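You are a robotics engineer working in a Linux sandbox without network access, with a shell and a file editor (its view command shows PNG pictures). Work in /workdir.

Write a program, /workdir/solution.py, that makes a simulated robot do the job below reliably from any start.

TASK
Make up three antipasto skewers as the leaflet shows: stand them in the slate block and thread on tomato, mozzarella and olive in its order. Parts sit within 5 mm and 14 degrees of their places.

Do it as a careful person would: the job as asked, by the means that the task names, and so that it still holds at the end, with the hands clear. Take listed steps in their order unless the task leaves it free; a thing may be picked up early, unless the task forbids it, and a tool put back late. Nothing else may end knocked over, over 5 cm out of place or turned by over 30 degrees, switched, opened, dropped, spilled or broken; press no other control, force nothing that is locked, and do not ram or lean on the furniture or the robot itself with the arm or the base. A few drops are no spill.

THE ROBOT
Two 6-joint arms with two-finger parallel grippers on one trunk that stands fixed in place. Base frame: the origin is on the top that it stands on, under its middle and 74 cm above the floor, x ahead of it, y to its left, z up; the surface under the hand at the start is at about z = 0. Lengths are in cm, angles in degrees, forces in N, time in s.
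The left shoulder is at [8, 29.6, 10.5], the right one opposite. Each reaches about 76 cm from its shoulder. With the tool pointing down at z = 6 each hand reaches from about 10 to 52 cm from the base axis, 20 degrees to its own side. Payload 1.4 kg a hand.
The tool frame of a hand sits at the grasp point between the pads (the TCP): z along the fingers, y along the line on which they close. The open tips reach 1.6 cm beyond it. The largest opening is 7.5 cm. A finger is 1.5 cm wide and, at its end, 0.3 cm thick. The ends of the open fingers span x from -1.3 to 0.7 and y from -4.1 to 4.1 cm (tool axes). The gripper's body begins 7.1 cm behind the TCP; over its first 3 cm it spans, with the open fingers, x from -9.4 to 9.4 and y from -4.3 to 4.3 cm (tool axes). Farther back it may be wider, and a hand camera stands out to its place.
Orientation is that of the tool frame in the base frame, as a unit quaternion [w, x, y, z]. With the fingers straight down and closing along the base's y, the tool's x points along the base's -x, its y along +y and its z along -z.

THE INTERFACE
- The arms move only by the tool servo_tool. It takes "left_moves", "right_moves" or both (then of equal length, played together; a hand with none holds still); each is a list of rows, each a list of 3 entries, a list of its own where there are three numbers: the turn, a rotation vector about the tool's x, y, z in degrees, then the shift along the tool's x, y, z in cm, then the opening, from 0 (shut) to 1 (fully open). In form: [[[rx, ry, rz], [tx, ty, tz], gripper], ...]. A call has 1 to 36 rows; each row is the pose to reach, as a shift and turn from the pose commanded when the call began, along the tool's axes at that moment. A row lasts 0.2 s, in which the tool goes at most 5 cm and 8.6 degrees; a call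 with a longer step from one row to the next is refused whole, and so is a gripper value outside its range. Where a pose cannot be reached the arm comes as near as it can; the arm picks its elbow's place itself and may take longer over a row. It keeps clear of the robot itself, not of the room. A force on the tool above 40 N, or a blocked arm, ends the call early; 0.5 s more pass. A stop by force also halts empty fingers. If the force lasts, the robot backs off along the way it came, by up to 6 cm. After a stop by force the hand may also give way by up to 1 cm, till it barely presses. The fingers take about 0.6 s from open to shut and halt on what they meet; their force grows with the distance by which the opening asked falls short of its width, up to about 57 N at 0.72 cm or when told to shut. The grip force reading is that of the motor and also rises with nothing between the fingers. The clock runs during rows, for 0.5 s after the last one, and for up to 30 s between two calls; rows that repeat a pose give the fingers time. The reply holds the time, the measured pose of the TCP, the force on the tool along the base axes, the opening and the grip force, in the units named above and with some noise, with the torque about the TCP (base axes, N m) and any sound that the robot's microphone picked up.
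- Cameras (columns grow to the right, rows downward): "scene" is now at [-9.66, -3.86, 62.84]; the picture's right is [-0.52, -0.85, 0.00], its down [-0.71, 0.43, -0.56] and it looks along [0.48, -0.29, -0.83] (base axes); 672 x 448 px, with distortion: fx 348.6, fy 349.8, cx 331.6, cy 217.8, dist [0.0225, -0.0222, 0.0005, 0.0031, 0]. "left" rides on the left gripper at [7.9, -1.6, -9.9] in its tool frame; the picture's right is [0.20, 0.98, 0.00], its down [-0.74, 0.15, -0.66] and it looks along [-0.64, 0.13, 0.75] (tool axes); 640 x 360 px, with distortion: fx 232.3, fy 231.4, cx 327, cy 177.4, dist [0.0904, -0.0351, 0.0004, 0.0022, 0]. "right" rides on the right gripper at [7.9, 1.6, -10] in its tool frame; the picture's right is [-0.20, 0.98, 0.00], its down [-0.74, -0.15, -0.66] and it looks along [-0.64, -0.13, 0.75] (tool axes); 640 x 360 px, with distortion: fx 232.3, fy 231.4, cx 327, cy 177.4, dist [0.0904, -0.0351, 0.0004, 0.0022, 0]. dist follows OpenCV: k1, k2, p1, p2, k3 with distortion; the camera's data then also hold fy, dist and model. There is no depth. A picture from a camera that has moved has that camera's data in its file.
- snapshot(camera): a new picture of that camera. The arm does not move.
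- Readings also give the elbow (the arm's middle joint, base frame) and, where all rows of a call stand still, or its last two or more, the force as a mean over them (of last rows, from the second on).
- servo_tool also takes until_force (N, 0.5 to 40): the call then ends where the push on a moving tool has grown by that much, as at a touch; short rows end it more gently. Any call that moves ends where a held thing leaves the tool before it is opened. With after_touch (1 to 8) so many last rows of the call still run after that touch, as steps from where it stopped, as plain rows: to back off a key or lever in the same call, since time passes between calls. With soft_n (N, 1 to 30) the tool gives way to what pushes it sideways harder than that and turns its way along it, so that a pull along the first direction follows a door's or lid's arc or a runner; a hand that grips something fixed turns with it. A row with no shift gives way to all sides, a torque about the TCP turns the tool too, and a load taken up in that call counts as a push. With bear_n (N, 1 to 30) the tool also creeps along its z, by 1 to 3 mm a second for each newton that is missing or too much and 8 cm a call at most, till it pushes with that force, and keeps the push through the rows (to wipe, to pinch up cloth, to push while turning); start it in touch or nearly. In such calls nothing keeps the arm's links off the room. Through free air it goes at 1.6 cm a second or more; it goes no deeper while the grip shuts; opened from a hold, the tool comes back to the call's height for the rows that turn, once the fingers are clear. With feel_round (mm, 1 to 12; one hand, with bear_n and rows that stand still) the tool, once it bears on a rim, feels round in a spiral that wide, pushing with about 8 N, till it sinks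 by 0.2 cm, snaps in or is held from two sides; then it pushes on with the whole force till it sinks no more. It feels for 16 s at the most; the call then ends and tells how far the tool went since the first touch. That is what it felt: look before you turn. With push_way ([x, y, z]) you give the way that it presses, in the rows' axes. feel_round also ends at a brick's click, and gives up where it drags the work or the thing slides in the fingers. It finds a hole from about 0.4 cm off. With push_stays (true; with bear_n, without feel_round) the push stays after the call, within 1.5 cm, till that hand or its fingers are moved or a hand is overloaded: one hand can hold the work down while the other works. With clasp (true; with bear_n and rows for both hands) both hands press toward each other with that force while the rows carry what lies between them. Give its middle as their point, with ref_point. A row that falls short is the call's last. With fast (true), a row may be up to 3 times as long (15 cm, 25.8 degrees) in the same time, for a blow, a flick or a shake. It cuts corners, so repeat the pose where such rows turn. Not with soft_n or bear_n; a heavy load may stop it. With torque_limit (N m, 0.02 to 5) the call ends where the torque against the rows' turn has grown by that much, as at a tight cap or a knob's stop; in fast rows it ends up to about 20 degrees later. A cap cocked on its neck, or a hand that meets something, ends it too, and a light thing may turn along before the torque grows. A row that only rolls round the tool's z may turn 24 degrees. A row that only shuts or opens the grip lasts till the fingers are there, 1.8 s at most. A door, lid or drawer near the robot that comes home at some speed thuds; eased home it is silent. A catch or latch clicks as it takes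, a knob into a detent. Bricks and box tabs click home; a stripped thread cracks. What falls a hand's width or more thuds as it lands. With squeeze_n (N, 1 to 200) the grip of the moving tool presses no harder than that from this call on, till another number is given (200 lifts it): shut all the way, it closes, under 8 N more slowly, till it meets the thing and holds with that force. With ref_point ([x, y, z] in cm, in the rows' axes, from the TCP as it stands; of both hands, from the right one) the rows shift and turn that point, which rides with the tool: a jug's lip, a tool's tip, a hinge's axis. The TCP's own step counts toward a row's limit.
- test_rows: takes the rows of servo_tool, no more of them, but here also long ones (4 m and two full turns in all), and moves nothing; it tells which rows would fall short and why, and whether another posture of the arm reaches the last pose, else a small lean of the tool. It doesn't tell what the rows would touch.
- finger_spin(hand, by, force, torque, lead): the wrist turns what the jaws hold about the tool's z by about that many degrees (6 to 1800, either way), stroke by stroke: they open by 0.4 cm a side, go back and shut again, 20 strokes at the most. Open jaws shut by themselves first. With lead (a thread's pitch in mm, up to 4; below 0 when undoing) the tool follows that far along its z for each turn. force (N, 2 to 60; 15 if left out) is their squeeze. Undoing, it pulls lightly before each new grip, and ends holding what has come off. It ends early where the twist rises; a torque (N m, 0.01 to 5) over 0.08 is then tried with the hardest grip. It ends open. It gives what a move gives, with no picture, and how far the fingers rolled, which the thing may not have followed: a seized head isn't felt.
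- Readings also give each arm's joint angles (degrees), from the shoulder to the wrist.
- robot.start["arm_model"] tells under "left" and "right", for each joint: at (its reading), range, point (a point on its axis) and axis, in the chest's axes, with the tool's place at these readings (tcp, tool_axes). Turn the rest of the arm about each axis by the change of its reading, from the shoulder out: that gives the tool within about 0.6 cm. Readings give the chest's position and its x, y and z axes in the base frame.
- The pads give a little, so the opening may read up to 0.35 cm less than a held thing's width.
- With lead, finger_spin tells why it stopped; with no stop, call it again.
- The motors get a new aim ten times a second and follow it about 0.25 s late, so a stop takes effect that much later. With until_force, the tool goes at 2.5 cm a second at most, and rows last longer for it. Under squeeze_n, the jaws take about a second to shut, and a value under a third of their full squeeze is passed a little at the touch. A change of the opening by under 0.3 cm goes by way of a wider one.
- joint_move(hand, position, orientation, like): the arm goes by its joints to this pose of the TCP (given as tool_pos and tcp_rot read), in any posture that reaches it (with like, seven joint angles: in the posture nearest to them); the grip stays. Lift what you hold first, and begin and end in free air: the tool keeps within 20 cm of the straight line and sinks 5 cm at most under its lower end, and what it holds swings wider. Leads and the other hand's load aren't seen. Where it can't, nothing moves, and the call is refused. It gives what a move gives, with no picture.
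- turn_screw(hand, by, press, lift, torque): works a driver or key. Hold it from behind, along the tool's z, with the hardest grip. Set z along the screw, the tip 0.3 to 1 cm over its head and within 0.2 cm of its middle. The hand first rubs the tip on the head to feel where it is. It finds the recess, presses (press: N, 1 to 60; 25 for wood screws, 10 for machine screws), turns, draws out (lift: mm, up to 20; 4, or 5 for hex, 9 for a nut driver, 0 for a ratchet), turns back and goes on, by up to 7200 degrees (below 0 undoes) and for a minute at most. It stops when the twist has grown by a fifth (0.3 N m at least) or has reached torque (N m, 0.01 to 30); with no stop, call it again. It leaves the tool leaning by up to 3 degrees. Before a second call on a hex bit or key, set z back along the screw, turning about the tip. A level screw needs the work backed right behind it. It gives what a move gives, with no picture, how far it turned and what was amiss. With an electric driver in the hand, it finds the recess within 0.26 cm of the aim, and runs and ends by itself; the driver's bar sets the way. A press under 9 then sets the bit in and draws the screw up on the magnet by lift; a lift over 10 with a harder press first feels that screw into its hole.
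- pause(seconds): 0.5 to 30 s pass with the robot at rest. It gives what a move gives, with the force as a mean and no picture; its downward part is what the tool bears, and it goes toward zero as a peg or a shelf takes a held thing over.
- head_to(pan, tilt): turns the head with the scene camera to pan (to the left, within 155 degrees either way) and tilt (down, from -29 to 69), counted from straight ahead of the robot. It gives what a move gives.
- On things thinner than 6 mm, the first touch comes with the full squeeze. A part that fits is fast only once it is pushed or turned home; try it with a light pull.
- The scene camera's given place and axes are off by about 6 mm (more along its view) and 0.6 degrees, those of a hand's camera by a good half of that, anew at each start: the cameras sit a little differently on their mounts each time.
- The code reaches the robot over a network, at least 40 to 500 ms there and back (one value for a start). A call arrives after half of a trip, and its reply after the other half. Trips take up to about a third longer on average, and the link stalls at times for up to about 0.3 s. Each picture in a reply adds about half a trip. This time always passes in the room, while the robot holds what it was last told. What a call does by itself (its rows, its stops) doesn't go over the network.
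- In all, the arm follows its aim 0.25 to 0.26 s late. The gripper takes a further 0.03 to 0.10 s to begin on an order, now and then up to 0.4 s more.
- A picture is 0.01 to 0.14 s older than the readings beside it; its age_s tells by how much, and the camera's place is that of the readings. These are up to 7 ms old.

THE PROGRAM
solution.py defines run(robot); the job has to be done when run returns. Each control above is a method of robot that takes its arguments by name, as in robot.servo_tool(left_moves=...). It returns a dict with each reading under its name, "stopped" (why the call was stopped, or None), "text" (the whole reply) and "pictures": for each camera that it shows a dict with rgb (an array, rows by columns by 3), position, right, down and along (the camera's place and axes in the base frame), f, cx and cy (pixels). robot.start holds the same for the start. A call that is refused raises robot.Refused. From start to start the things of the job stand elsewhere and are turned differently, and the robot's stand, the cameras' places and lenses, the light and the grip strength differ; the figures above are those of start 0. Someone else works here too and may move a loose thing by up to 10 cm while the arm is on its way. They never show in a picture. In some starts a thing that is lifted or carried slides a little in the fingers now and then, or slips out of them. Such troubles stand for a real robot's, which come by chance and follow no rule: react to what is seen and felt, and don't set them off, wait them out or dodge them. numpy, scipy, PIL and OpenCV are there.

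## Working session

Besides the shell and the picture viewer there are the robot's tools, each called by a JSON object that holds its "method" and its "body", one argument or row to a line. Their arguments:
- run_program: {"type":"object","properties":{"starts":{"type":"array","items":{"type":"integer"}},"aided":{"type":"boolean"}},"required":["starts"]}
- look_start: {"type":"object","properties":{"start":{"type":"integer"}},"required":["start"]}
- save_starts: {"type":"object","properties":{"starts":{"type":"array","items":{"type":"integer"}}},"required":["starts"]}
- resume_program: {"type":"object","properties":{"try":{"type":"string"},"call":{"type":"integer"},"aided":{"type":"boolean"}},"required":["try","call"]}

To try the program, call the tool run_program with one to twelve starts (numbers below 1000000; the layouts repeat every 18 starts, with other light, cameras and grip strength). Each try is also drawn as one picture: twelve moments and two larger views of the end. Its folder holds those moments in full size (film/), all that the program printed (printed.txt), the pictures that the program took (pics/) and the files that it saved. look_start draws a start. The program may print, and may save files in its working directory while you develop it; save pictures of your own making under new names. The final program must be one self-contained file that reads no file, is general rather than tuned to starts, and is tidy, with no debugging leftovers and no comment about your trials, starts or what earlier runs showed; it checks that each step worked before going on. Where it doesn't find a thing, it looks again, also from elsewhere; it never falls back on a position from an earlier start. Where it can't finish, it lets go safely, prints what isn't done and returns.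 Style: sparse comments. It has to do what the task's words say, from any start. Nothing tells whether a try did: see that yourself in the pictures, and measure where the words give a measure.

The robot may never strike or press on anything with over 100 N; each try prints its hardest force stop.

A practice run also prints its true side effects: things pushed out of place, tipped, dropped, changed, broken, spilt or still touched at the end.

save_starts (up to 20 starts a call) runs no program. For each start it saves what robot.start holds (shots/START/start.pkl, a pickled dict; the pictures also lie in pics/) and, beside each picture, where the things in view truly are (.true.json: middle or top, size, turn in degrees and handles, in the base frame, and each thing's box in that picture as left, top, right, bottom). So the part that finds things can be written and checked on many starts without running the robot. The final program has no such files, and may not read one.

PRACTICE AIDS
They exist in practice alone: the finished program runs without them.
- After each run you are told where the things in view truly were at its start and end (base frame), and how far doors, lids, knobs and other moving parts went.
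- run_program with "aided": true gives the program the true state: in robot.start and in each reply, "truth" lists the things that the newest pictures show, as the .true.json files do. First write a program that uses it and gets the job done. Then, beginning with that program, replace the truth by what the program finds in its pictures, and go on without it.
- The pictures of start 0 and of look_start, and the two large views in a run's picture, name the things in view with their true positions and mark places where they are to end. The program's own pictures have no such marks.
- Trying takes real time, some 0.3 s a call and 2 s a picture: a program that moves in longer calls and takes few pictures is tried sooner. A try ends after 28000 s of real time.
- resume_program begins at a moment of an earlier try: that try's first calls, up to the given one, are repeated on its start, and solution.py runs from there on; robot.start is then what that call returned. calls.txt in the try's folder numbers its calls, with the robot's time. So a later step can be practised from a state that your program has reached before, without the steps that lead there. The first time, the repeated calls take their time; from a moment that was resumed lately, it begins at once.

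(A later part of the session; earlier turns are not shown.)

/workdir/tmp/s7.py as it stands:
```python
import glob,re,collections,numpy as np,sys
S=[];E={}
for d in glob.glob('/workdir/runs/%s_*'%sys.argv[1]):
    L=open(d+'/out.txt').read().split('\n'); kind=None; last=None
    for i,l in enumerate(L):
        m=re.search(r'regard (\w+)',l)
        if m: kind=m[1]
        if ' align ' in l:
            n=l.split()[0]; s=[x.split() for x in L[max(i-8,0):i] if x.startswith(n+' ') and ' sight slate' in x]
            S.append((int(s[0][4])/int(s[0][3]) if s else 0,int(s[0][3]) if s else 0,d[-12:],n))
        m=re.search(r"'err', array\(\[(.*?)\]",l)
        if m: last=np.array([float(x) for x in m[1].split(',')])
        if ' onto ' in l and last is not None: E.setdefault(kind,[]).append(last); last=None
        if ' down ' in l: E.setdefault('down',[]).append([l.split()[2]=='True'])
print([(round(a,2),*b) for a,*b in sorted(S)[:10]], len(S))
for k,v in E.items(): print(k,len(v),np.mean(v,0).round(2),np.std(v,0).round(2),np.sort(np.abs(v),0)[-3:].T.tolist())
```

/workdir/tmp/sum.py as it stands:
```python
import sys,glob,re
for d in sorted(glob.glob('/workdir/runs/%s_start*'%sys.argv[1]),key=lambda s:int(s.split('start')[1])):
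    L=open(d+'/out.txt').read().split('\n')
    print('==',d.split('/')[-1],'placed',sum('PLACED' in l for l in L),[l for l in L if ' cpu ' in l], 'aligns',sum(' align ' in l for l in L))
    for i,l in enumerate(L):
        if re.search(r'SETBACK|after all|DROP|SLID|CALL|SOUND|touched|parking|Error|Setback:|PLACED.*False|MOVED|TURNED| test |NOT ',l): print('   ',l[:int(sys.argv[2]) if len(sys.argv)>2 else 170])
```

{"method": "run_program", "body": {
  "starts": [197,185,186,184,190,194,182,183,187,180],
  "aided": true
}}

```text
start 197: the program ran to its end; ended at 670 s after 418 calls; force stops 0; side effects: none; picture: runs/042_start197/film.png
truly, at the start (base frame, cm): buffet skewer middle [24.0, 14.8, 7.3], turned -135.0 degrees; cherry tomato middle [51.6, 45.3, 2.5], turned 145.0 degrees; mozzarella ball middle [66.1, 49.0, 1.3], turned -179.0 degrees; pitted olive middle [70.0, 43.0, 1.4], turned 32.0 degrees; buffet skewer middle [20.2, 11.0, 7.3], turned -135.0 degrees; pitted olive middle [36.1, 16.8, 1.4], turned 124.0 degrees; mozzarella ball middle [29.4, 34.9, 1.3], turned 166.0 degrees; cherry tomato middle [38.7, 48.5, 1.3], turned 114.0 degrees; buffet skewer middle [16.3, 7.1, 7.3], turned -135.0 degrees; cherry tomato middle [45.7, 18.0, 1.3], turned -120.0 degrees; mozzarella ball middle [38.5, 44.8, 1.4], turned -74.0 degrees; pitted olive middle [48.0, 41.4, 2.6], turned 142.0 degrees; leaflet middle [50.6, -2.2, 13.3], turned -147.0 degrees; balsamic bottle middle [25.4, -42.4, 11.8], turned -132.0 degrees; slate block middle [36.4, 27.2, 1.4], turned -135.0 degrees; beech board middle [55.2, 42.4, 0.6], turned -135.0 degrees
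truly, at the end (base frame, cm): buffet skewer middle [31.2, 22.0, 7.7], turned -112.0 degrees; cherry tomato middle [31.3, 21.9, 5.9], turned 108.0 degrees; mozzarella ball middle [41.8, 32.6, 8.5], turned -178.0 degrees; pitted olive middle [41.9, 32.6, 11.1], turned -13.0 degrees; buffet skewer middle [36.4, 27.3, 7.7], turned -87.0 degrees; pitted olive middle [31.2, 21.9, 11.1], turned 132.0 degrees; mozzarella ball middle [31.3, 22.0, 8.5], turned 137.0 degrees; cherry tomato middle [36.5, 27.2, 11.1], turned 79.0 degrees; buffet skewer middle [41.7, 32.5, 7.7], turned -64.0 degrees; cherry tomato middle [41.7, 32.4, 5.9], turned -108.0 degrees; mozzarella ball middle [36.5, 27.3, 8.6], turned -101.0 degrees; pitted olive middle [36.5, 27.3, 6.0], turned 120.0 degrees; balsamic bottle middle [25.4, -42.4, 11.8], turned -132.0 degrees; slate block middle [36.4, 27.2, 1.4], turned -135.0 degrees; leaflet middle [50.6, -2.2, 13.3], turned -147.0 degrees
All three skewers are made up.

start 185: the program ran to its end; ended at 786 s after 489 calls; force stops 0; side effects: none; picture: runs/042_start185/film.png
truly, at the start (base frame, cm): buffet skewer middle [24.0, 14.8, 7.3], turned -135.0 degrees; cherry tomato middle [63.8, 42.2, 1.3], turned -72.0 degrees; mozzarella ball middle [49.6, 41.4, 2.5], turned -11.0 degrees; pitted olive middle [38.5, 12.0, 1.4], turned 97.0 degrees; buffet skewer middle [20.2, 11.0, 7.3], turned -135.0 degrees; pitted olive middle [35.3, 15.6, 1.4], turned 0.0 degrees; mozzarella ball middle [29.3, 38.6, 1.3], turned 132.0 degrees; cherry tomato middle [72.5, 40.7, 1.3], turned -31.0 degrees; buffet skewer middle [16.3, 7.1, 7.3], turned -135.0 degrees; cherry tomato middle [50.4, 30.1, 1.3], turned -73.0 degrees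; mozzarella ball middle [44.8, 49.5, 2.5], turned -137.0 degrees; pitted olive middle [62.2, 30.1, 1.4], turned 156.0 degrees; balsamic bottle middle [25.4, -42.4, 11.8], turned -132.0 degrees; slate block middle [36.4, 27.2, 1.4], turned -135.0 degrees; beech board middle [50.8, 48.0, 0.6], turned -137.0 degrees; leaflet middle [55.3, -1.6, 13.3], turned -136.0 degrees
truly, at the end (base frame, cm): buffet skewer middle [31.1, 22.0, 7.7], turned -112.0 degrees; cherry tomato middle [41.8, 32.6, 5.9], turned -79.0 degrees; mozzarella ball middle [41.7, 32.5, 8.5], turned -20.0 degrees; pitted olive middle [36.3, 27.3, 6.0], turned 120.0 degrees; buffet skewer middle [36.4, 27.3, 7.7], turned -86.0 degrees; pitted olive middle [31.2, 22.0, 11.1], turned 7.0 degrees; mozzarella ball middle [31.1, 22.1, 8.5], turned 94.0 degrees; cherry tomato middle [36.3, 27.2, 11.1], turned -55.0 degrees; buffet skewer middle [41.7, 32.5, 7.7], turned -64.0 degrees; cherry tomato middle [31.2, 22.0, 5.9], turned -112.0 degrees; mozzarella ball middle [36.5, 27.2, 8.6], turned -167.0 degrees; pitted olive middle [41.8, 32.5, 11.1], turned 161.0 degrees; balsamic bottle middle [25.4, -42.4, 11.8], turned -132.0 degrees; slate block middle [36.4, 27.2, 1.4], turned -135.0 degrees; beech board middle [50.8, 48.0, 0.6], turned -137.0 degrees
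All three skewers are made up.

start 186: the program ran to its end; ended at 620 s after 393 calls; force stops 0; side effects: none; picture: runs/042_start186/film.png
truly, at the start (base frame, cm): buffet skewer middle [24.0, 14.8, 7.3], turned -135.0 degrees; cherry tomato middle [52.1, 41.6, 2.5], turned -104.0 degrees; mozzarella ball middle [65.7, 38.3, 1.3], turned -56.0 degrees; pitted olive middle [45.6, 18.7, 1.4], turned -101.0 degrees; buffet skewer middle [20.2, 11.0, 7.3], turned -135.0 degrees; pitted olive middle [33.3, 9.1, 1.4], turned -138.0 degrees; mozzarella ball middle [40.3, 15.6, 1.3], turned 73.0 degrees; cherry tomato middle [52.2, 29.4, 1.3], turned 115.0 degrees; buffet skewer middle [16.3, 7.1, 7.3], turned -135.0 degrees; cherry tomato middle [36.2, 46.1, 1.3], turned 53.0 degrees; mozzarella ball middle [41.6, 21.7, 1.3], turned 60.0 degrees; pitted olive middle [40.1, 42.9, 1.4], turned 82.0 degrees; balsamic bottle middle [25.4, -42.4, 11.8], turned -132.0 degrees; leaflet middle [60.6, 5.9, 13.3], turned -130.0 degrees; beech board middle [54.4, 47.2, 0.6], turned -126.0 degrees; slate block middle [36.4, 27.2, 1.4], turned -135.0 degrees
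truly, at the end (base frame, cm): buffet skewer middle [41.7, 32.5, 7.7], turned -89.0 degrees; cherry tomato middle [31.2, 21.8, 5.9], turned -133.0 degrees; mozzarella ball middle [41.6, 32.6, 8.5], turned -93.0 degrees; pitted olive middle [41.8, 32.5, 11.1], turned -91.0 degrees; buffet skewer middle [31.1, 21.9, 7.7], turned -99.0 degrees; pitted olive middle [36.5, 27.2, 6.0], turned -105.0 degrees; mozzarella ball middle [31.1, 22.0, 8.5], turned 78.0 degrees; cherry tomato middle [36.5, 27.2, 11.1], turned 102.0 degrees; buffet skewer middle [36.4, 27.2, 7.7], turned -73.0 degrees; cherry tomato middle [41.8, 32.6, 5.9], turned 28.0 degrees; mozzarella ball middle [36.5, 27.2, 8.6], turned 78.0 degrees; pitted olive middle [31.3, 21.9, 11.1], turned 47.0 degrees; balsamic bottle middle [25.4, -42.4, 11.8], turned -132.0 degrees; slate block middle [36.4, 27.2, 1.4], turned -135.0 degrees
All three skewers are made up.

start 184: the program ran to its end; ended at 626 s after 375 calls; force stops 0; side effects: none; picture: runs/042_start184/film.png
truly, at the start (base frame, cm): cherry tomato middle [34.6, -18.0, 1.3], turned 1.0 degrees; mozzarella ball middle [42.1, -20.9, 1.3], turned -112.0 degrees; pitted olive middle [14.4, -8.0, 1.4], turned -103.0 degrees; mozzarella ball middle [17.3, 4.2, 2.5], turned -6.0 degrees; cherry tomato middle [23.6, 13.7, 1.3], turned -104.0 degrees; buffet skewer middle [26.5, -53.5, 7.3], turned -90.0 degrees; cherry tomato middle [42.7, 10.8, 1.3], turned -47.0 degrees; mozzarella ball middle [11.5, -0.1, 1.3], turned 53.0 degrees; pitted olive middle [19.6, -35.0, 1.4], turned 102.0 degrees; slate block middle [26.5, -25.0, 1.4], turned -90.0 degrees; leaflet middle [60.5, -21.3, 13.3], turned -78.0 degrees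; green olives jar middle [69.5, 30.0, 8.0], turned -83.0 degrees; mozzarella tub middle [68.7, 15.0, 3.8], turned -99.0 degrees; beech board middle [23.2, -0.8, 0.6], turned -78.0 degrees
truly, at the end (base frame, cm): buffet skewer middle [26.5, -32.5, 7.7], turned -65.0 degrees; cherry tomato middle [26.4, -17.3, 5.9], turned 9.0 degrees; mozzarella ball middle [26.5, -24.8, 8.6], turned -113.0 degrees; pitted olive middle [26.6, -32.6, 11.1], turned -140.0 degrees; buffet skewer middle [26.5, -25.0, 7.7], turned -36.0 degrees; pitted olive middle [26.6, -17.4, 11.1], turned 15.0 degrees; mozzarella ball middle [26.7, -32.4, 8.5], turned -84.0 degrees; cherry tomato middle [26.5, -32.5, 5.9], turned -178.0 degrees; buffet skewer middle [26.5, -17.5, 7.7], turned -9.0 degrees; cherry tomato middle [26.5, -24.9, 11.1], turned -82.0 degrees; mozzarella ball middle [26.6, -17.4, 8.5], turned -97.0 degrees; pitted olive middle [26.6, -24.9, 6.0], turned 76.0 degrees; slate block middle [26.5, -25.0, 1.4], turned -90.0 degrees; beech board middle [23.2, -0.8, 0.6], turned -78.0 degrees
All three skewers are made up.

start 190: the program ran to its end; ended at 566 s after 375 calls; force stops 0; side effects: none; picture: runs/042_start190/film.png
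truly, at the start (base frame, cm): cherry tomato middle [38.0, -14.3, 1.3], turned -101.0 degrees; mozzarella ball middle [4.6, -12.9, 1.3], turned -35.0 degrees; pitted olive middle [12.8, -20.7, 1.4], turned 179.0 degrees; buffet skewer middle [52.7, -43.5, 7.3], turned -45.0 degrees; pitted olive middle [31.3, -0.9, 1.4], turned -65.0 degrees; mozzarella ball middle [10.7, 0.1, 1.3], turned 22.0 degrees; cherry tomato middle [37.0, -5.2, 1.3], turned 99.0 degrees; buffet skewer middle [56.6, -47.4, 7.3], turned -45.0 degrees; cherry tomato middle [20.7, -20.5, 2.5], turned 24.0 degrees; mozzarella ball middle [29.5, -10.1, 2.5], turned 121.0 degrees; pitted olive middle [27.4, -33.3, 1.4], turned 67.0 degrees; mozzarella tub middle [38.0, 30.9, 3.8], turned -54.0 degrees; slate block middle [36.4, -27.2, 1.4], turned -45.0 degrees; green olives jar middle [27.9, 42.1, 8.0], turned -38.0 degrees; beech board middle [21.1, -10.3, 0.6], turned -49.0 degrees; leaflet middle [55.4, 2.2, 13.3], turned -36.0 degrees
truly, at the end (base frame, cm): buffet skewer middle [41.7, -32.5, 7.7], turned -37.0 degrees; cherry tomato middle [41.7, -32.5, 5.9], turned -131.0 degrees; mozzarella ball middle [36.5, -27.1, 8.6], turned -128.0 degrees; pitted olive middle [31.1, -21.8, 11.1], turned -178.0 degrees; buffet skewer middle [36.4, -27.2, 7.7], turned -23.0 degrees; pitted olive middle [36.4, -27.2, 6.0], turned -107.0 degrees; mozzarella ball middle [31.1, -21.8, 8.5], turned -140.0 degrees; cherry tomato middle [31.2, -21.8, 5.9], turned 81.0 degrees; buffet skewer middle [31.1, -21.9, 7.7], turned -7.0 degrees; cherry tomato middle [36.3, -27.1, 11.1], turned 28.0 degrees; mozzarella ball middle [41.9, -32.5, 8.5], turned 76.0 degrees; pitted olive middle [41.8, -32.5,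 11.1], turned 71.0 degrees; green olives jar middle [27.9, 42.1, 8.0], turned -38.0 degrees; mozzarella tub middle [38.0, 30.9, 3.8], turned -54.0 degrees; slate block middle [36.4, -27.2, 1.4], turned -45.0 degrees; beech board middle [21.1, -10.3, 0.6], turned -49.0 degrees
All three skewers are made up.

start 194: the program ran to its end; ended at 723 s after 439 calls; force stops 0; side effects: none; picture: runs/042_start194/film.png
truly, at the start (base frame, cm): cherry tomato middle [43.1, -15.3, 1.3], turned 167.0 degrees; mozzarella ball middle [24.8, -17.5, 2.5], turned -101.0 degrees; pitted olive middle [11.6, -14.1, 1.4], turned 73.0 degrees; buffet skewer middle [52.7, -43.5, 7.3], turned -45.0 degrees; pitted olive middle [13.9, -22.6, 1.4], turned 52.0 degrees; mozzarella ball middle [35.6, -37.5, 1.3], turned 34.0 degrees; cherry tomato middle [34.3, -5.9, 1.3], turned 135.0 degrees; buffet skewer middle [56.6, -47.4, 7.3], turned -45.0 degrees; cherry tomato middle [18.2, -3.9, 2.5], turned -74.0 degrees; mozzarella ball middle [25.1, -8.8, 2.5], turned 82.0 degrees; pitted olive middle [46.3, -25.1, 1.4], turned 47.0 degrees; slate block middle [36.4, -27.2, 1.4], turned -45.0 degrees; mozzarella tub middle [38.0, 30.9, 3.8], turned -54.0 degrees; green olives jar middle [27.9, 42.1, 8.0], turned -38.0 degrees; leaflet middle [55.2, -0.4, 13.3], turned -33.0 degrees; beech board middle [21.2, -8.5, 0.6], turned -45.0 degrees
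truly, at the end (base frame, cm): buffet skewer middle [36.4, -27.2, 7.7], turned -27.0 degrees; cherry tomato middle [36.4, -27.2, 11.1], turned 162.0 degrees; mozzarella ball middle [31.0, -21.9, 8.5], turned 160.0 degrees; pitted olive middle [41.8, -32.5, 11.1], turned 27.0 degrees; buffet skewer middle [41.8, -32.5, 7.7], turned -34.0 degrees; pitted olive middle [31.2, -21.9, 11.1], turned 55.0 degrees; mozzarella ball middle [36.4, -27.2, 8.6], turned 73.0 degrees; cherry tomato middle [31.2, -22.0, 5.9], turned 102.0 degrees; buffet skewer middle [31.1, -21.9, 7.7], turned -8.0 degrees; cherry tomato middle [41.7, -32.5, 5.9], turned -154.0 degrees; mozzarella ball middle [41.8, -32.5, 8.5], turned 18.0 degrees; pitted olive middle [36.6, -27.1, 6.0], turned 69.0 degrees; green olives jar middle [27.9, 42.1, 8.0], turned -38.0 degrees; mozzarella tub middle [38.0, 30.9, 3.8], turned -54.0 degrees; slate block middle [36.4, -27.2, 1.4], turned -45.0 degrees; beech board middle [21.2, -8.5, 0.6], turned -45.0 degrees
All three skewers are made up.

start 182: the program ran to its end; ended at 782 s after 436 calls; force stops 0; side effects: none; picture: runs/042_start182/film.png
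truly, at the start (base frame, cm): cherry tomato middle [42.3, -13.9, 1.3], turned 142.0 degrees; mozzarella ball middle [13.2, 3.5, 1.3], turned 167.0 degrees; pitted olive middle [19.1, -11.9, 2.6], turned 40.0 degrees; buffet skewer middle [52.7, -43.5, 7.3], turned -45.0 degrees; pitted olive middle [35.9, -10.7, 1.1], turned 165.0 degrees; mozzarella ball middle [10.2, -16.7, 1.3], turned -103.0 degrees; cherry tomato middle [32.2, -1.6, 1.3], turned -136.0 degrees; buffet skewer middle [56.6, -47.4, 7.3], turned -45.0 degrees; cherry tomato middle [29.1, 3.3, 1.3], turned -138.0 degrees; mozzarella ball middle [18.4, -23.1, 1.3], turned -180.0 degrees; pitted olive middle [4.7, -12.4, 1.4], turned -178.0 degrees; mozzarella tub middle [38.0, 30.9, 3.8], turned -54.0 degrees; slate block middle [36.4, -27.2, 1.4], turned -45.0 degrees; green olives jar middle [27.9, 42.1, 8.0], turned -38.0 degrees; beech board middle [21.2, -8.5, 0.6], turned -45.0 degrees; leaflet middle [65.1, -7.5, 13.3], turned -56.0 degrees
truly, at the end (base frame, cm): buffet skewer middle [41.7, -32.5, 7.7], turned -37.0 degrees; cherry tomato middle [41.8, -32.5, 5.9], turned 112.0 degrees; mozzarella ball middle [41.8, -32.4, 8.5], turned 97.0 degrees; pitted olive middle [36.5, -27.2, 6.0], turned 1.0 degrees; buffet skewer middle [36.4, -27.2, 7.7], turned -24.0 degrees; pitted olive middle [31.1, -21.8, 11.1], turned 20.0 degrees; mozzarella ball middle [31.1, -21.8, 8.5], turned -129.0 degrees; cherry tomato middle [31.1, -21.8, 5.9], turned -166.0 degrees; buffet skewer middle [31.2, -21.9, 7.7], turned -8.0 degrees; cherry tomato middle [36.3, -27.2, 11.1], turned 169.0 degrees; mozzarella ball middle [36.4, -27.1, 8.6], turned 117.0 degrees; pitted olive middle [41.7, -32.4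, 11.1], turned 114.0 degrees; green olives jar middle [27.9, 42.1, 8.0], turned -38.0 degrees; mozzarella tub middle [38.0, 30.9, 3.8], turned -54.0 degrees; slate block middle [36.4, -27.2, 1.4], turned -45.0 degrees
All three skewers are made up.

start 183: the program ran to its end; ended at 489 s after 335 calls; force stops 0; side effects: none; picture: runs/042_start183/film.png
truly, at the start (base frame, cm): cherry tomato middle [14.6, -19.2, 1.3], turned -92.0 degrees; mozzarella ball middle [46.7, -21.8, 1.3], turned 133.0 degrees; pitted olive middle [17.2, -11.4, 2.6], turned 82.0 degrees; buffet skewer middle [52.7, -43.5, 7.3], turned -45.0 degrees; pitted olive middle [20.7, -15.2, 2.6], turned 149.0 degrees; mozzarella ball middle [41.1, -18.5, 1.3], turned -92.0 degrees; cherry tomato middle [10.3, 0.0, 1.3], turned 34.0 degrees; buffet skewer middle [56.6, -47.4, 7.3], turned -45.0 degrees; cherry tomato middle [28.5, -3.1, 2.5], turned -32.0 degrees; mozzarella ball middle [25.7, -27.4, 1.3], turned -147.0 degrees; pitted olive middle [36.1, -12.8, 1.4], turned -71.0 degrees; slate block middle [36.4, -27.2, 1.4], turned -45.0 degrees; mozzarella tub middle [38.0, 30.9, 3.8], turned -54.0 degrees; green olives jar middle [27.9, 42.1, 8.0], turned -38.0 degrees; leaflet middle [52.3, -1.2, 13.3], turned -39.0 degrees; beech board middle [21.5, -7.9, 0.6], turned -49.0 degrees
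truly, at the end (base frame, cm): buffet skewer middle [41.7, -32.5, 7.7], turned -37.0 degrees; cherry tomato middle [41.8, -32.5, 5.9], turned -108.0 degrees; mozzarella ball middle [36.5, -27.1, 8.6], turned 150.0 degrees; pitted olive middle [41.7, -32.4, 11.1], turned 31.0 degrees; buffet skewer middle [36.5, -27.2, 7.7], turned -24.0 degrees; pitted olive middle [31.2, -21.9, 11.1], turned 130.0 degrees; mozzarella ball middle [41.8, -32.5, 8.5], turned -105.0 degrees; cherry tomato middle [36.5, -27.2, 11.1], turned -122.0 degrees; buffet skewer middle [31.1, -21.9, 7.7], turned -8.0 degrees; cherry tomato middle [31.2, -21.9, 5.9], turned -59.0 degrees; mozzarella ball middle [31.2, -21.8, 8.5], turned -95.0 degrees; pitted olive middle [36.5, -27.1, 6.0], turned -97.0 degrees; green olives jar middle [27.9, 42.1, 8.0], turned -38.0 degrees; mozzarella tub middle [38.0, 30.9, 3.8], turned -54.0 degrees; slate block middle [36.4, -27.2, 1.4], turned -45.0 degrees; beech board middle [21.5, -7.9, 0.6], turned -49.0 degrees
All three skewers are made up.

start 187: the program ran to its end; ended at 527 s after 353 calls; force stops 0; side effects: none; picture: runs/042_start187/film.png
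truly, at the start (base frame, cm): buffet skewer middle [14.8, -17.0, 7.3], turned 135.0 degrees; cherry tomato middle [39.5, -26.5, 1.3], turned 52.0 degrees; mozzarella ball middle [20.6, -47.4, 1.3], turned 157.0 degrees; pitted olive middle [31.0, -16.1, 1.4], turned -123.0 degrees; buffet skewer middle [11.0, -13.1, 7.3], turned 135.0 degrees; pitted olive middle [31.7, -21.2, 1.4], turned 120.0 degrees; mozzarella ball middle [51.4, -44.6, 2.5], turned -118.0 degrees; cherry tomato middle [52.3, -57.9, 1.3], turned 155.0 degrees; buffet skewer middle [7.1, -9.2, 7.3], turned 135.0 degrees; cherry tomato middle [42.9, -32.8, 1.3], turned -176.0 degrees; mozzarella ball middle [32.0, -58.6, 1.3], turned 69.0 degrees; pitted olive middle [31.9, -51.9, 1.4], turned 30.0 degrees; leaflet middle [-0.2, -51.1, 13.3], turned 138.0 degrees; mozzarella tub middle [25.7, -87.5, 3.8], turned 126.0 degrees; beech board middle [42.4, -48.1, 0.6], turned 135.0 degrees; slate block middle [27.2, -29.3, 1.4], turned 135.0 degrees
truly, at the end (base frame, cm): buffet skewer middle [21.9, -24.1, 7.7], turned 100.0 degrees; cherry tomato middle [21.9, -24.1, 5.9], turned 58.0 degrees; mozzarella ball middle [22.0, -24.0, 8.5], turned -144.0 degrees; pitted olive middle [27.3, -29.3, 6.0], turned -153.0 degrees; buffet skewer middle [27.2, -29.3, 7.7], turned 83.0 degrees; pitted olive middle [32.7, -34.6, 11.1], turned 108.0 degrees; mozzarella ball middle [32.6, -34.6, 8.5], turned -108.0 degrees; cherry tomato middle [32.6, -34.6, 5.9], turned 177.0 degrees; buffet skewer middle [32.5, -34.6, 7.7], turned 37.0 degrees; cherry tomato middle [27.3, -29.3, 11.1], turned -130.0 degrees; mozzarella ball middle [27.3, -29.2, 8.6], turned 117.0 degrees; pitted olive middle [22.0,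 -24.0, 11.1], turned 150.0 degrees; leaflet middle [-0.2, -51.1, 13.3], turned 138.0 degrees; slate block middle [27.2, -29.3, 1.4], turned 135.0 degrees; beech board middle [42.4, -48.1, 0.6], turned 135.0 degrees
All three skewers are made up.

start 180: the program ran to its end; ended at 548 s after 331 calls; force stops 0; side effects: none; picture: runs/042_start180/film.png
truly, at the start (base frame, cm): cherry tomato middle [10.0, -1.1, 1.3], turned -43.0 degrees; mozzarella ball middle [40.8, -20.7, 1.3], turned 137.0 degrees; pitted olive middle [32.0, -12.2, 1.4], turned 120.0 degrees; pitted olive middle [19.8, -23.2, 1.4], turned 9.0 degrees; mozzarella ball middle [4.8, -14.0, 1.3], turned -89.0 degrees; cherry tomato middle [25.7, -35.1, 1.3], turned 53.0 degrees; buffet skewer middle [56.6, -47.4, 7.3], turned -45.0 degrees; cherry tomato middle [25.4, 5.4, 1.3], turned 105.0 degrees; mozzarella ball middle [33.2, -2.8, 1.3], turned -59.0 degrees; pitted olive middle [9.6, -16.0, 1.4], turned -54.0 degrees; slate block middle [36.4, -27.2, 1.4], turned -45.0 degrees; mozzarella tub middle [38.0, 30.9, 3.8], turned -54.0 degrees; green olives jar middle [27.9, 42.1, 8.0], turned -38.0 degrees; leaflet middle [59.9, -15.3, 13.3], turned -49.0 degrees; beech board middle [21.2, -8.5, 0.6], turned -45.0 degrees
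truly, at the end (base frame, cm): buffet skewer middle [36.4, -27.2, 7.7], turned -28.0 degrees; cherry tomato middle [36.5, -27.2, 11.1], turned 150.0 degrees; mozzarella ball middle [36.5, -27.2, 8.6], turned 158.0 degrees; pitted olive middle [31.0, -21.9, 11.1], turned -176.0 degrees; buffet skewer middle [41.7, -32.5, 7.7], turned -33.0 degrees; pitted olive middle [41.8, -32.4, 11.1], turned -71.0 degrees; mozzarella ball middle [31.2, -21.9, 8.5], turned -137.0 degrees; cherry tomato middle [31.2, -21.9, 5.9], turned 96.0 degrees; buffet skewer middle [31.2, -21.9, 7.7], turned -7.0 degrees; cherry tomato middle [41.8, -32.5, 5.9], turned 39.0 degrees; mozzarella ball middle [41.9, -32.6, 8.5], turned -108.0 degrees; pitted olive middle [36.6, -27.2, 6.0], turned -85.0 degrees; green olives jar middle [27.9, 42.1, 8.0], turned -38.0 degrees; mozzarella tub middle [38.0, 30.9, 3.8], turned -54.0 degrees; slate block middle [36.4, -27.2, 1.4], turned -45.0 degrees; beech board middle [21.2, -8.5, 0.6], turned -45.0 degrees
All three skewers are made up.
```

```bash
cd /workdir && python3 tmp/sum.py 042 200; export PYTHONPATH=$PYTHONPATH:tmp; python3 tmp/s7.py 042 | tail -30
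```

```text
== 042_start180 placed 12 ['331 cpu 118.37404001899999 pictures 100'] aligns 16
== 042_start182 placed 12 ['436 cpu 169.480112701 pictures 130'] aligns 20
    142 SETBACK something is in the way of the olive 
    212 SETBACK the mozzarella is no longer where it was 
    230 SETBACK the mozzarella is no longer where it was 
    378 parking 2.0 [29.28 -8.62  2.94] [-0.54  0.84 -0.01] [-0.17  0.99 -0.01]
    398 parking 3.93 [16.92 -4.76  2.89] [0.11 0.16 0.98] [-0.87  0.03 -0.49]
== 042_start183 placed 12 ['335 cpu 92.542975119 pictures 102'] aligns 18
== 042_start184 placed 12 ['375 cpu 111.41823934 pictures 107'] aligns 18
    334    CALL off [-0.08  0.15 -1.41] [-0.28  1.64  2.45 -3.89  0.46 -0.4 ] [-36.94  -5.81 140.35  73.41   8.96  22.23] ["right hand out of reach, approached as far as the arm can: row 4 (row 4: the arm
    336 parking 4.56 [ 34.71 -18.45   2.27] [-0.02  0.02  1.  ] [ 0.44 -0.   -0.9 ]
== 042_start185 placed 12 ['489 cpu 129.559117486 pictures 144'] aligns 27
    222 parking 4.27 [38.14 12.16  1.67] [-0.  0.  1.] [-0.5   0.   -0.87]
    377 SETBACK something is in the way of the tomato 
    419 parking 4.47 [41.46 48.    2.82] [-0.01 -0.07  1.  ] [-0.74 -0.06 -0.67]
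== 042_start186 placed 12 ['393 cpu 98.293862381 pictures 115'] aligns 26
    105    CALL off [-0.4   0.04  2.5 ] [-0.07 -1.03 -4.54  5.77  0.47 -0.28] [ 4.64  7.79 96.71 55.13 -0.97  1.43] []
    106 touched 2.7 2.827676027938496 [ 0.06  0.01 -0.08]
    133    CALL off [-0.16 -0.    2.46] [-0.28 -0.79 -4.69  5.39  0.77 -0.56] [ 4.18  7.19 97.82 53.79 -0.42  1.19] []
    134 touched 2.7 2.6131846153901988 [-0.04 -0.01  0.06]
    288 SLID mozzarella 17 36 21 36 [ 0.8  -0.24 -0.28] 0.0
    293    CALL off [1.09 0.04 2.18] [-0.26 -0.48 -3.2   0.12  0.03 -0.33] [ 11.07  -2.61 102.61  46.88 -20.93  32.73] []
    294 touched 15.65 15.4028786331498 [-0.18  0.06  0.05]
== 042_start187 placed 12 ['353 cpu 108.311926133 pictures 105'] aligns 19
== 042_start190 placed 12 ['375 cpu 115.705369266 pictures 109'] aligns 21
    215 SETBACK the mozzarella is no longer where it was 
== 042_start194 placed 12 ['439 cpu 132.078779417 pictures 133'] aligns 24
    57    CALL off [-0.17 -0.08  2.34] [-0.43 -0.84 -4.38  5.02  0.74 -0.57] [-3.54  5.22 99.47 51.42 -2.23  4.67] []
    58 touched 2.7 2.6010564692311866 [-0.05  0.01  0.06]
    74    CALL off [-0.16  0.03  2.38] [-0.15 -0.89 -4.4   5.05  0.42 -0.1 ] [-3.2   5.11 99.6  51.21 -2.78  5.24] []
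    75 touched 2.7 2.701316296202376 [ 0. -0. -0.]
    252 SETBACK something is in the way of the mozzarella 
    292 SETBACK something is in the way of the mozzarella 
    309 SETBACK something is in the way of the mozzarella 
    404 parking 4.88 [29.6  -8.67  3.12] [0.02 0.01 1.  ] [ 0.06 -0.01 -1.  ]
== 042_start197 placed 12 ['418 cpu 132.745469525 pictures 123'] aligns 17
    218 parking 4.58 [29.74 35.33  1.91] [ 0. -0.  1.] [ 0.42 -0.   -0.91]
    262 parking 4.56 [29.44 34.91  2.26] [0.04 0.01 1.  ] [-0.67 -0.01 -0.74]
    382 parking 4.17 [38.24 44.91  1.62] [ 0.11 -0.09  0.99] [-0.74 -0.13 -0.65]
[(0, 0, '042_start184', '291'), (0.89, 129, '042_start187', '104'), (0.91, 129, '042_start187', '102'), (0.92, 92, '042_start187', '79'), (0.92, 93, '042_start187', '74'), (0.93, 27, '042_start185', '326'), (0.93, 28, '042_start182', '259'), (0.93, 74, '042_start194', '427'), (0.93, 15, '042_start187', '341'), (0.93, 30, '042_start190', '327')] 206
down 34 [0.26] [0.44] [[True, True, True]]
tomato 30 [0.   0.03 0.02] [0.09 0.06 0.07] [[0.13, 0.18, 0.23], [0.13, 0.13, 0.15], [0.11, 0.16, 0.27]]
olive 30 [-0.02  0.03  0.01] [0.12 0.05 0.09] [[0.23, 0.24, 0.29], [0.1, 0.1, 0.14], [0.13, 0.16, 0.36]]
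mozzarella 31 [0.03 0.03 0.  ] [0.15 0.06 0.09] [[0.17, 0.44, 0.56], [0.13, 0.14, 0.14], [0.14, 0.15, 0.26]]
```

View /workdir/runs/042_start197/film.png

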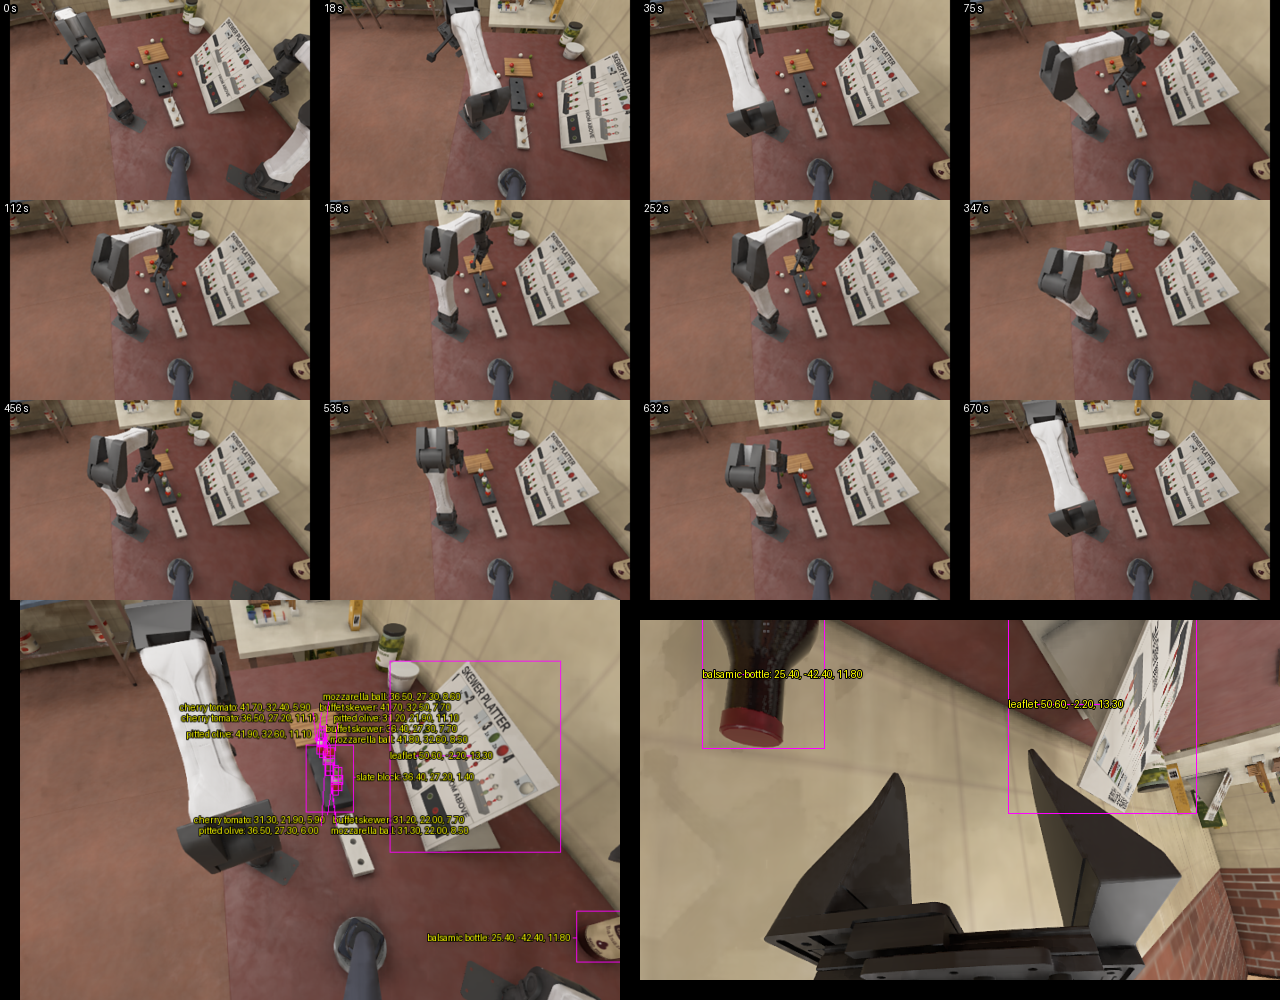

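```bash
cd /workdir && awk '$1>=238 && $1<=345' runs/042_start194/out.txt | grep -v " sight " | cut -c1-230
```

```text
238       searched holder 105 92 [-0.  0. -0.]
238   regard mozzarella 0.83 30 moved [0. 0. 0.] depth -0.0 at [ 0.08 -0.03  0.59] 2.74
238 align [ 0.01  0.02 -0.02] ('TRUE off', array([-0.08, -0.12,  2.  ]), 'err', array([ 0.09,  0.14, -0.07]), 1)
240   regard mozzarella 0.81 29 moved [-0. -0. -0.] depth 0.0 at [ 0.08 -0.03  0.59] 2.74
240 onto False -2.375355358428811 [0.3 0.  0.9] (array([ 41.7, -32.5,  13.3]), 1)
241 lowered False 8.867510881162517 [ 0.7 -1.1  1.6]
244 there mozzarella 25 1.0 True [0.11 0.02 0.1 ] (array([ 41.8, -32.5,   8.5]), 0)
244 PLACED mozzarella [-7.5, 0, 8.33]
247       audit slate [-0.09 -0.25] -0.3 board [-0.13 -0.26] -0.2 [1, 2, 2]
247 examine mozzarella True [ 24.74 -17.69   2.38] [-0.08 -0.04  1.  ] 1.11 [-0.  0.  1.] (array([ 24.8, -17.5,   2.5]), 0)
248   grasp mozzarella [ 24.74 -17.69   2.38] lean 20.0 pitch 20.0 yaw 0.0 2.13
250       audit slate [-0.09 -0.25] -0.2 board [-0.13 -0.26] -0.2 [1, 2, 2]
250 track mozzarella 25 25 True [0.06 0.02 0.01] [ 24.81 -17.68   2.39] 0.0 (array([ 24.8, -17.5,   2.5]), 0)
252       audit slate [-0.09 -0.25] -0.2 board [-0.37 -0.38] -0.5 [1, 2, 2]
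252 track mozzarella 23 23 True [ 0.35  0.19 -0.37] [ 25.15 -17.49   2.08] 0.0 (array([ 24.8, -17.5,   2.5]), 0)
252 SETBACK something is in the way of the mozzarella 
257     anchor 24 27 [ 0.06  0.17 -0.25]
260     anchor 121 131 [ 0.09  0.16 -0.25]
260       audit slate [-0.09 -0.25] -0.2 board [-0.37 -0.38] -0.5 [1, 2, 2]
263       audit slate [-0.09 -0.25] -0.2 board [-0.37 -0.38] -0.5 [1, 2, 2]
266       audit slate [-0.1  -0.24] -0.2 board [-0.37 -0.38] -0.5 [1, 2, 2]
266 examine mozzarella True [ 35.63 -37.79   1.14] [-0.08 -0.    1.  ] 0.99 [-0. -0.  1.] (array([ 35.6, -37.5,   1.3]), 0)
267   grasp mozzarella [ 35.63 -37.79   1.14] lean 20.0 pitch 20.0 yaw -20.0 2.06
269       audit slate [-0.09 -0.25] -0.2 board [-0.37 -0.38] -0.5 [1, 2, 2]
269 track mozzarella 23 25 True [ 0.02 -0.02 -0.03] [ 35.61 -37.82   1.14] 0.0 (array([ 35.6, -37.5,   1.3]), 0)
271       audit slate [-0.1  -0.25] -0.2 board [-0.37 -0.38] -0.5 [1, 2, 2]
271 track mozzarella 19 23 True [ 0.03 -0.02 -0.03] [ 35.65 -37.85   1.17] 0.0 (array([ 35.6, -37.5,   1.3]), 0)
275   regard mozzarella 0.67 24 moved [ 0.12 -0.15  0.  ] depth -0.06 at [-0.01 -0.07  0.78] 2.7
280   regard mozzarella 0.81 29 moved [ 0.02  0.02 -0.01] depth -0.04 at [ 0.01 -0.05  0.78] 2.7
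280 align [ 0.   -0.04  0.11] ('TRUE off', array([-0.1, -0.1,  2.1]), 'err', array([ 0.1 ,  0.06, -0.04]), 1)
282   regard mozzarella 0.81 29 moved [ 0.01  0.   -0.01] depth -0.05 at [ 0.02 -0.04  0.76] 2.7
282 onto False -2.2708265241175933 [ 1.  -0.6  2.4] (array([ 36.2, -27.2,  13.4]), 1)
283 lowered False 8.96932565983756 [-0.4 -0.7  1.6]
286 there mozzarella 25 1.0 True [0.04 0.03 0.06] (array([ 36.4, -27.2,   8.6]), 0)
286 PLACED mozzarella [0.0, 0, 8.44]
289       audit slate [-0.1  -0.24] -0.2 board [-0.37 -0.38] -0.5 [1, 1, 2]
289 examine mozzarella True [ 24.72 -17.69   2.38] [-0.04 -0.03  1.  ] 1.18 [0. 0. 1.] (array([ 24.8, -17.5,   2.5]), 0)
290   grasp mozzarella [ 24.72 -17.69   2.38] lean 20.0 pitch 20.0 yaw 40.0 1.99
292       audit slate [-0.1  -0.25] -0.2 board [-0.37 -0.38] -0.5 [1, 1, 2]
292 track mozzarella 25 25 True [ 0.15  0.45 -0.41] [ 24.87 -17.24   1.97] 0.0 (array([ 24.8, -17.5,   2.5]), 0)
292 SETBACK something is in the way of the mozzarella 
297     anchor 24 27 [ 0.05  0.15 -0.47]
300     anchor 120 131 [ 0.09  0.16 -0.34]
300       audit slate [-0.1  -0.25] -0.2 board [-0.37 -0.38] -0.5 [1, 1, 2]
303       audit slate [-0.1  -0.25] -0.2 board [-0.37 -0.38] -0.5 [1, 1, 2]
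306       audit slate [-0.1  -0.25] -0.2 board [-0.37 -0.38] -0.5 [1, 1, 2]
306 examine mozzarella True [ 24.73 -17.69   2.38] [-0.08 -0.03  1.  ] 1.14 [0. 0. 1.] (array([ 24.8, -17.5,   2.5]), 0)
307   grasp mozzarella [ 24.73 -17.69   2.38] lean 20.0 pitch 20.0 yaw -70.0 1.84
309       audit slate [-0.1  -0.25] -0.2 board [-0.37 -0.38] -0.5 [1, 1, 2]
309 track mozzarella 25 25 True [ 0.26 -0.33 -0.32] [ 24.99 -18.03   2.05] 0.0 (array([ 24.8, -17.5,   2.5]), 0)
309 SETBACK something is in the way of the mozzarella 
314     anchor 26 27 [ 0.05  0.14 -0.52]
317     anchor 120 129 [ 0.09  0.17 -0.33]
317       audit slate [-0.1  -0.25] -0.2 board [-0.37 -0.38] -0.5 [1, 1, 2]
320       audit slate [-0.1  -0.26] -0.2 board [-0.37 -0.38] -0.5 [1, 1, 2]
323       audit slate [-0.11 -0.26] -0.2 board [-0.37 -0.38] -0.5 [1, 1, 2]
323 examine mozzarella True [ 24.73 -17.7    2.39] [-0.06 -0.03  1.  ] 1.12 [0. 0. 1.] (array([ 24.8, -17.5,   2.5]), 0)
324   grasp mozzarella [ 24.73 -17.7    2.39] lean 15.0 pitch 15.0 yaw 80.0 1.82
326       audit slate [-0.1  -0.26] -0.2 board [-0.14 -0.32] -0.4 [1, 1, 2]
326 track mozzarella 25 25 True [-0.02  0.04 -0.05] [ 24.61 -17.54   2.29] 0.0 (array([ 24.8, -17.5,   2.5]), 0)
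328       audit slate [-0.11 -0.25] -0.2 board [-0.14 -0.32] -0.4 [1, 1, 2]
328 track mozzarella 25 25 True [-0.02  0.05 -0.05] [ 24.6  -17.55   2.33] 0.0 (array([ 24.8, -17.5,   2.5]), 0)
332   regard mozzarella 0.78 28 moved [ 0.11  0.04 -0.03] depth -0.09 at [-0.14 -0.08  0.69] 2.85
337   regard mozzarella 0.81 29 moved [ 0.01  0.02 -0.01] depth -0.03 at [-0.13 -0.06  0.69] 2.83
337 align [-0.04  0.05  0.02] ('TRUE off', array([-0.2 ,  0.04,  2.  ]), 'err', array([ 0.17,  0.02, -0.03]), 1)
339   regard mozzarella 0.75 27 moved [ 0.01  0.01 -0.01] depth -0.03 at [-0.12 -0.05  0.68] 2.83
339 onto False -2.2461166783706314 [ 1.6 -0.8  1. ] (array([ 31. , -21.9,  13.5]), 2)
340 lowered False 8.69587964445579 [1.3 0.8 2. ]
343 there mozzarella 25 1.0 True [-0.03  0.1   0.01] (array([ 31. , -21.9,   8.5]), 0)
343 PLACED mozzarella [7.5, 0, 8.33]
```

```bash
cd /workdir && awk '$1>=130 && $1<=260' runs/042_start182/out.txt | grep -v " sight \|regard\|align" | cut -c1-230; echo; awk '$1>=275 && $1<=310' runs/042_start186/out.txt | grep -v " sight \|audit" | cut -c1-230
```

```text
130 onto False -2.522529821764792 [ 3.8 -1.5  1.3] (array([ 41.7, -32.5,  13.2]), 1)
131 lowered False 8.77244785818488 [ 0.7 -0.3  1.2]
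134 there tomato 25 1.0 True [ 0.14 -0.03  0.07] (array([ 41.8, -32.5,   5.9]), 0)
134 PLACED tomato [-7.5, 0, 5.79]
137       audit slate [ 0.03 -0.09] 0.3 board [-0.1  -0.14] 0.1 [2, 4, 3]
137 examine olive True [ 35.78 -10.76   1.17] [-0.63  0.35  0.69] 0.03 [0.28 0.96 0.  ] (array([ 35.9, -10.7,   1.1]), 90)
138   grasp olive [ 35.78 -10.76   1.17] lean -55.0 pitch 37.0 yaw 28.0 1.09
140       audit slate [ 0.02 -0.09] 0.3 board [-0.2  -0.34] 0.4 [2, 4, 3]
140 track olive 26 36 True [ 0.24  0.17 -0.14] [ 36.02 -10.59   1.03] 4.0 (array([ 35.9, -10.7,   1.1]), 90)
142       audit slate [ 0.   -0.09] 0.4 board [-0.2  -0.48] 0.5 [2, 4, 3]
142 track olive 28 36 True [ 0.11  0.26 -0.35] [ 36.14 -10.33   0.8 ] 10.0 (array([ 35.9, -10.7,   1.1]), 90)
142 SETBACK something is in the way of the olive 
147     anchor 23 23 [0.02 0.11 0.03]
150     anchor 129 131 [0.03 0.1  0.09]
150       audit slate [ 0.   -0.09] 0.4 [2, 4, 3]
153       audit slate [ 0.   -0.09] 0.4 board [-0.2  -0.48] 0.5 [2, 4, 3]
156       audit slate [ 0.01 -0.09] 0.4 board [-0.2  -0.48] 0.5 [2, 4, 3]
156 examine olive True [ 18.99 -12.08   2.55] [-0.05 -0.04  1.  ] 1.14 [0. 0. 1.] (array([ 19.1, -11.9,   2.6]), 0)
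157   grasp olive [ 18.99 -12.08   2.55] lean 20.0 pitch 20.0 yaw -10.0 2.13
159       audit slate [ 0.01 -0.09] 0.4 board [-0.2  -0.48] 0.5 [2, 4, 3]
159 track olive 21 21 True [ 0.19  0.15 -0.12] [ 19.14 -11.98   2.51] 0.0 (array([ 19.1, -11.9,   2.6]), 0)
161       audit slate [ 0.01 -0.09] 0.4 board [-0.2  -0.48] 0.5 [2, 4, 3]
161 track olive 21 21 True [ 0.21  0.18 -0.13] [ 19.15 -11.95   2.48] 0.0 (array([ 19.1, -11.9,   2.6]), 0)
181 onto False -2.2608981533802552 [-0.1 -0.4  1.7] (array([ 36.5, -27.2,  13.4]), 1)
182 lowered False 8.635216450453093 [0.4 1.  2.4]
185 there olive 20 0.95 True [0.2  0.01 0.16] (array([ 36.5, -27.2,   6. ]), 0)
185 PLACED olive [0.0, 0, 5.845]
188       audit slate [ 0.01 -0.09] 0.4 board [-0.2  -0.48] 0.5 [2, 4, 2]
188 examine tomato True [31.97 -1.64  1.28] [-0.06 -0.03  1.  ] 1.19 [-0. -0.  1.] (array([32.2, -1.6,  1.3]), 0)
189   grasp tomato [31.97 -1.64  1.28] lean 20.0 pitch 20.0 yaw 0.0 2.15
191       audit slate [ 0.01 -0.09] 0.4 board [-0.2  -0.48] 0.5 [2, 4, 2]
191 track tomato 25 25 True [ 0.03  0.02 -0.01] [32.19 -1.78  1.3 ] 0.0 (array([32.2, -1.6,  1.3]), 0)
193       audit slate [ 0.01 -0.09] 0.4 board [-0.2  -0.48] 0.5 [2, 4, 2]
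193 track tomato 25 25 True [ 0.01  0.01 -0.  ] [32.12 -1.8   1.33] 0.0 (array([32.2, -1.6,  1.3]), 0)
205 onto False -2.433386793605866 [ 2.2 -0.6  1.1] (array([ 31.1, -21.8,  13.3]), 2)
206 lowered False 8.578821018519367 [0.6 1.2 1. ]
209 there tomato 22 0.88 True [0.09 0.17 0.1 ] (array([ 31.1, -21.8,   5.9]), 0)
209 PLACED tomato [7.5, 0, 5.79]
212       audit [1, 3, 2]
212 track mozzarella 0 29 False [ 0.13  0.09 -0.05] [ -0.78 -55.32   1.18] 0.0 (array([ 18.4, -23.1,   1.3]), 0)
212 SETBACK the mozzarella is no longer where it was 
218     anchor 20 20 [0.01 0.12 0.13]
221     anchor 129 131 [0.02 0.11 0.09]
221       audit slate [ 0.01 -0.09] 0.3 [1, 3, 2]
224       audit slate [ 0.01 -0.1 ] 0.3 board [-0.2  -0.48] 0.5 [1, 3, 2]
227       audit slate [ 0.01 -0.1 ] 0.3 board [-0.18 -0.29] 0.4 [1, 3, 2]
227 examine mozzarella True [13.05  3.33  1.18] [-0.03 -0.06  1.  ] 1.11 [ 0. -0.  1.] (array([13.2,  3.5,  1.3]), 0)
228   grasp mozzarella [13.05  3.33  1.18] lean 20.0 pitch 20.0 yaw 0.0 2.14
230       audit slate [ 0.01 -0.1 ] 0.3 board [-0.14 -0.42] 0.1 [1, 2, 2]
230 track mozzarella 0 25 False [0.   0.   0.07] [13.05  3.33  1.25] 0.0 (array([21.4,  8.8,  1.3]), 0)
230 SETBACK the mozzarella is no longer where it was 
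235     anchor 18 18 [-0.    0.1   0.01]
238     anchor 129 131 [0.03 0.11 0.08]
238       audit slate [ 0.01 -0.1 ] 0.3 [1, 3, 2]
241       audit slate [ 0.01 -0.1 ] 0.3 board [-0.14 -0.42] 0.1 [1, 3, 2]
244       audit slate [ 0.01 -0.1 ] 0.3 board [-0.14 -0.42] 0.1 [1, 3, 2]
244 examine mozzarella True [21.22  8.69  1.17] [-0.03 -0.07  1.  ] 1.26 [0. 0. 1.] (array([21.4,  8.8,  1.3]), 0)
245   grasp mozzarella [21.22  8.69  1.17] lean 20.0 pitch 20.0 yaw 0.0 2.14
247       audit slate [ 0.01 -0.1 ] 0.3 board [-0.14 -0.42] 0.1 [1, 3, 2]
247 track mozzarella 25 25 True [ 0.01  0.02 -0.02] [21.37  8.67  1.2 ] 0.0 (array([21.4,  8.8,  1.3]), 0)
249       audit slate [ 0.01 -0.1 ] 0.3 board [-0.14 -0.42] 0.1 [1, 3, 2]
249 track mozzarella 25 25 True [ 0.01  0.01 -0.02] [21.31  8.66  1.18] 0.0 (array([21.4,  8.8,  1.3]), 0)

275   grasp mozzarella [65.58 38.41  1.19] lean 35.0 pitch 35.0 yaw 0.0 1.85
277 track mozzarella 23 23 True [-0.02 -0.01  0.01] [65.62 38.37  1.26] 0.0 (array([65.7, 38.3,  1.3]), 180)
279 track mozzarella 23 23 True [-0. -0.  0.] [65.57 38.35  1.18] 0.0 (array([65.7, 38.3,  1.3]), 180)
283   regard mozzarella 0.67 24 moved [ 0.14  0.1  -0.14] depth -0.18 at [-0.06  0.1   0.69] 2.73
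288 SLID mozzarella 17 36 21 36 [ 0.8  -0.24 -0.28] 0.0
288   regard mozzarella 0.58 21 moved [-0.52  0.13  0.69] depth -0.02 at [-0.58  0.23  1.39] 2.73
288 align [ 0.76 -0.27 -0.1 ] ('TRUE off', array([ 0.13, -0.06,  2.1 ]), 'err', array([ 0.69,  0.04, -0.25]), 179)
292   regard mozzarella 0.56 20 moved [ 0.06 -0.02 -0.08] depth -0.1 at [-0.51  0.21  1.31] 2.73
292 align [-0.05 -0.04  0.09] ('TRUE off', array([-0.6, -0.1,  2.3]), 'err', array([ 0.56,  0.04, -0.26]), 180)
293    CALL off [1.09 0.04 2.18] [-0.26 -0.48 -3.2   0.12  0.03 -0.33] [ 11.07  -2.61 102.61  46.88 -20.93  32.73] []
294   regard mozzarella 0.64 23 moved [ 0.03  0.   -0.04] depth -0.09 at [-0.48  0.21  1.28] 2.73
294 onto True -0.24712136685019992 [0.1 0.  0.3] (array([42.4, 32.8, 15.6]), 177)
294 touched 15.65 15.4028786331498 [-0.18  0.06  0.05]
297   regard mozzarella 0.83 30 moved [ 0.01 -0.02  0.01] depth -0.08 at [-0.35  0.16  1.13] 2.73
301   regard mozzarella 0.53 19 moved [-0.    0.01 -0.01] depth -0.05 at [-0.36  0.17  1.12] 2.73
301 align [-0.11 -0.04  0.08] ('TRUE off', array([-0.51, -0.07,  2.2 ]), 'err', array([ 0.41, -0.  , -0.17]), 180)
306   regard mozzarella 0.58 21 moved [ 0.  0. -0.] depth -0.05 at [-0.35  0.17  1.11] 2.73
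306 align [ 0.01 -0.05  0.  ] ('TRUE off', array([-0.41, -0.03,  2.1 ]), 'err', array([ 0.44, -0.01, -0.15]), 180)
308   regard mozzarella 0.69 25 moved [ 0.01 -0.02  0.  ] depth -0.08 at [-0.35  0.15  1.12] 2.73
308 onto False -2.33553686350489 [0.9 1.  1.3] (array([41.4, 32.6, 13.5]), 179)
309 lowered False 8.91249154498636 [ 0.6 -0.8  1.7]
```

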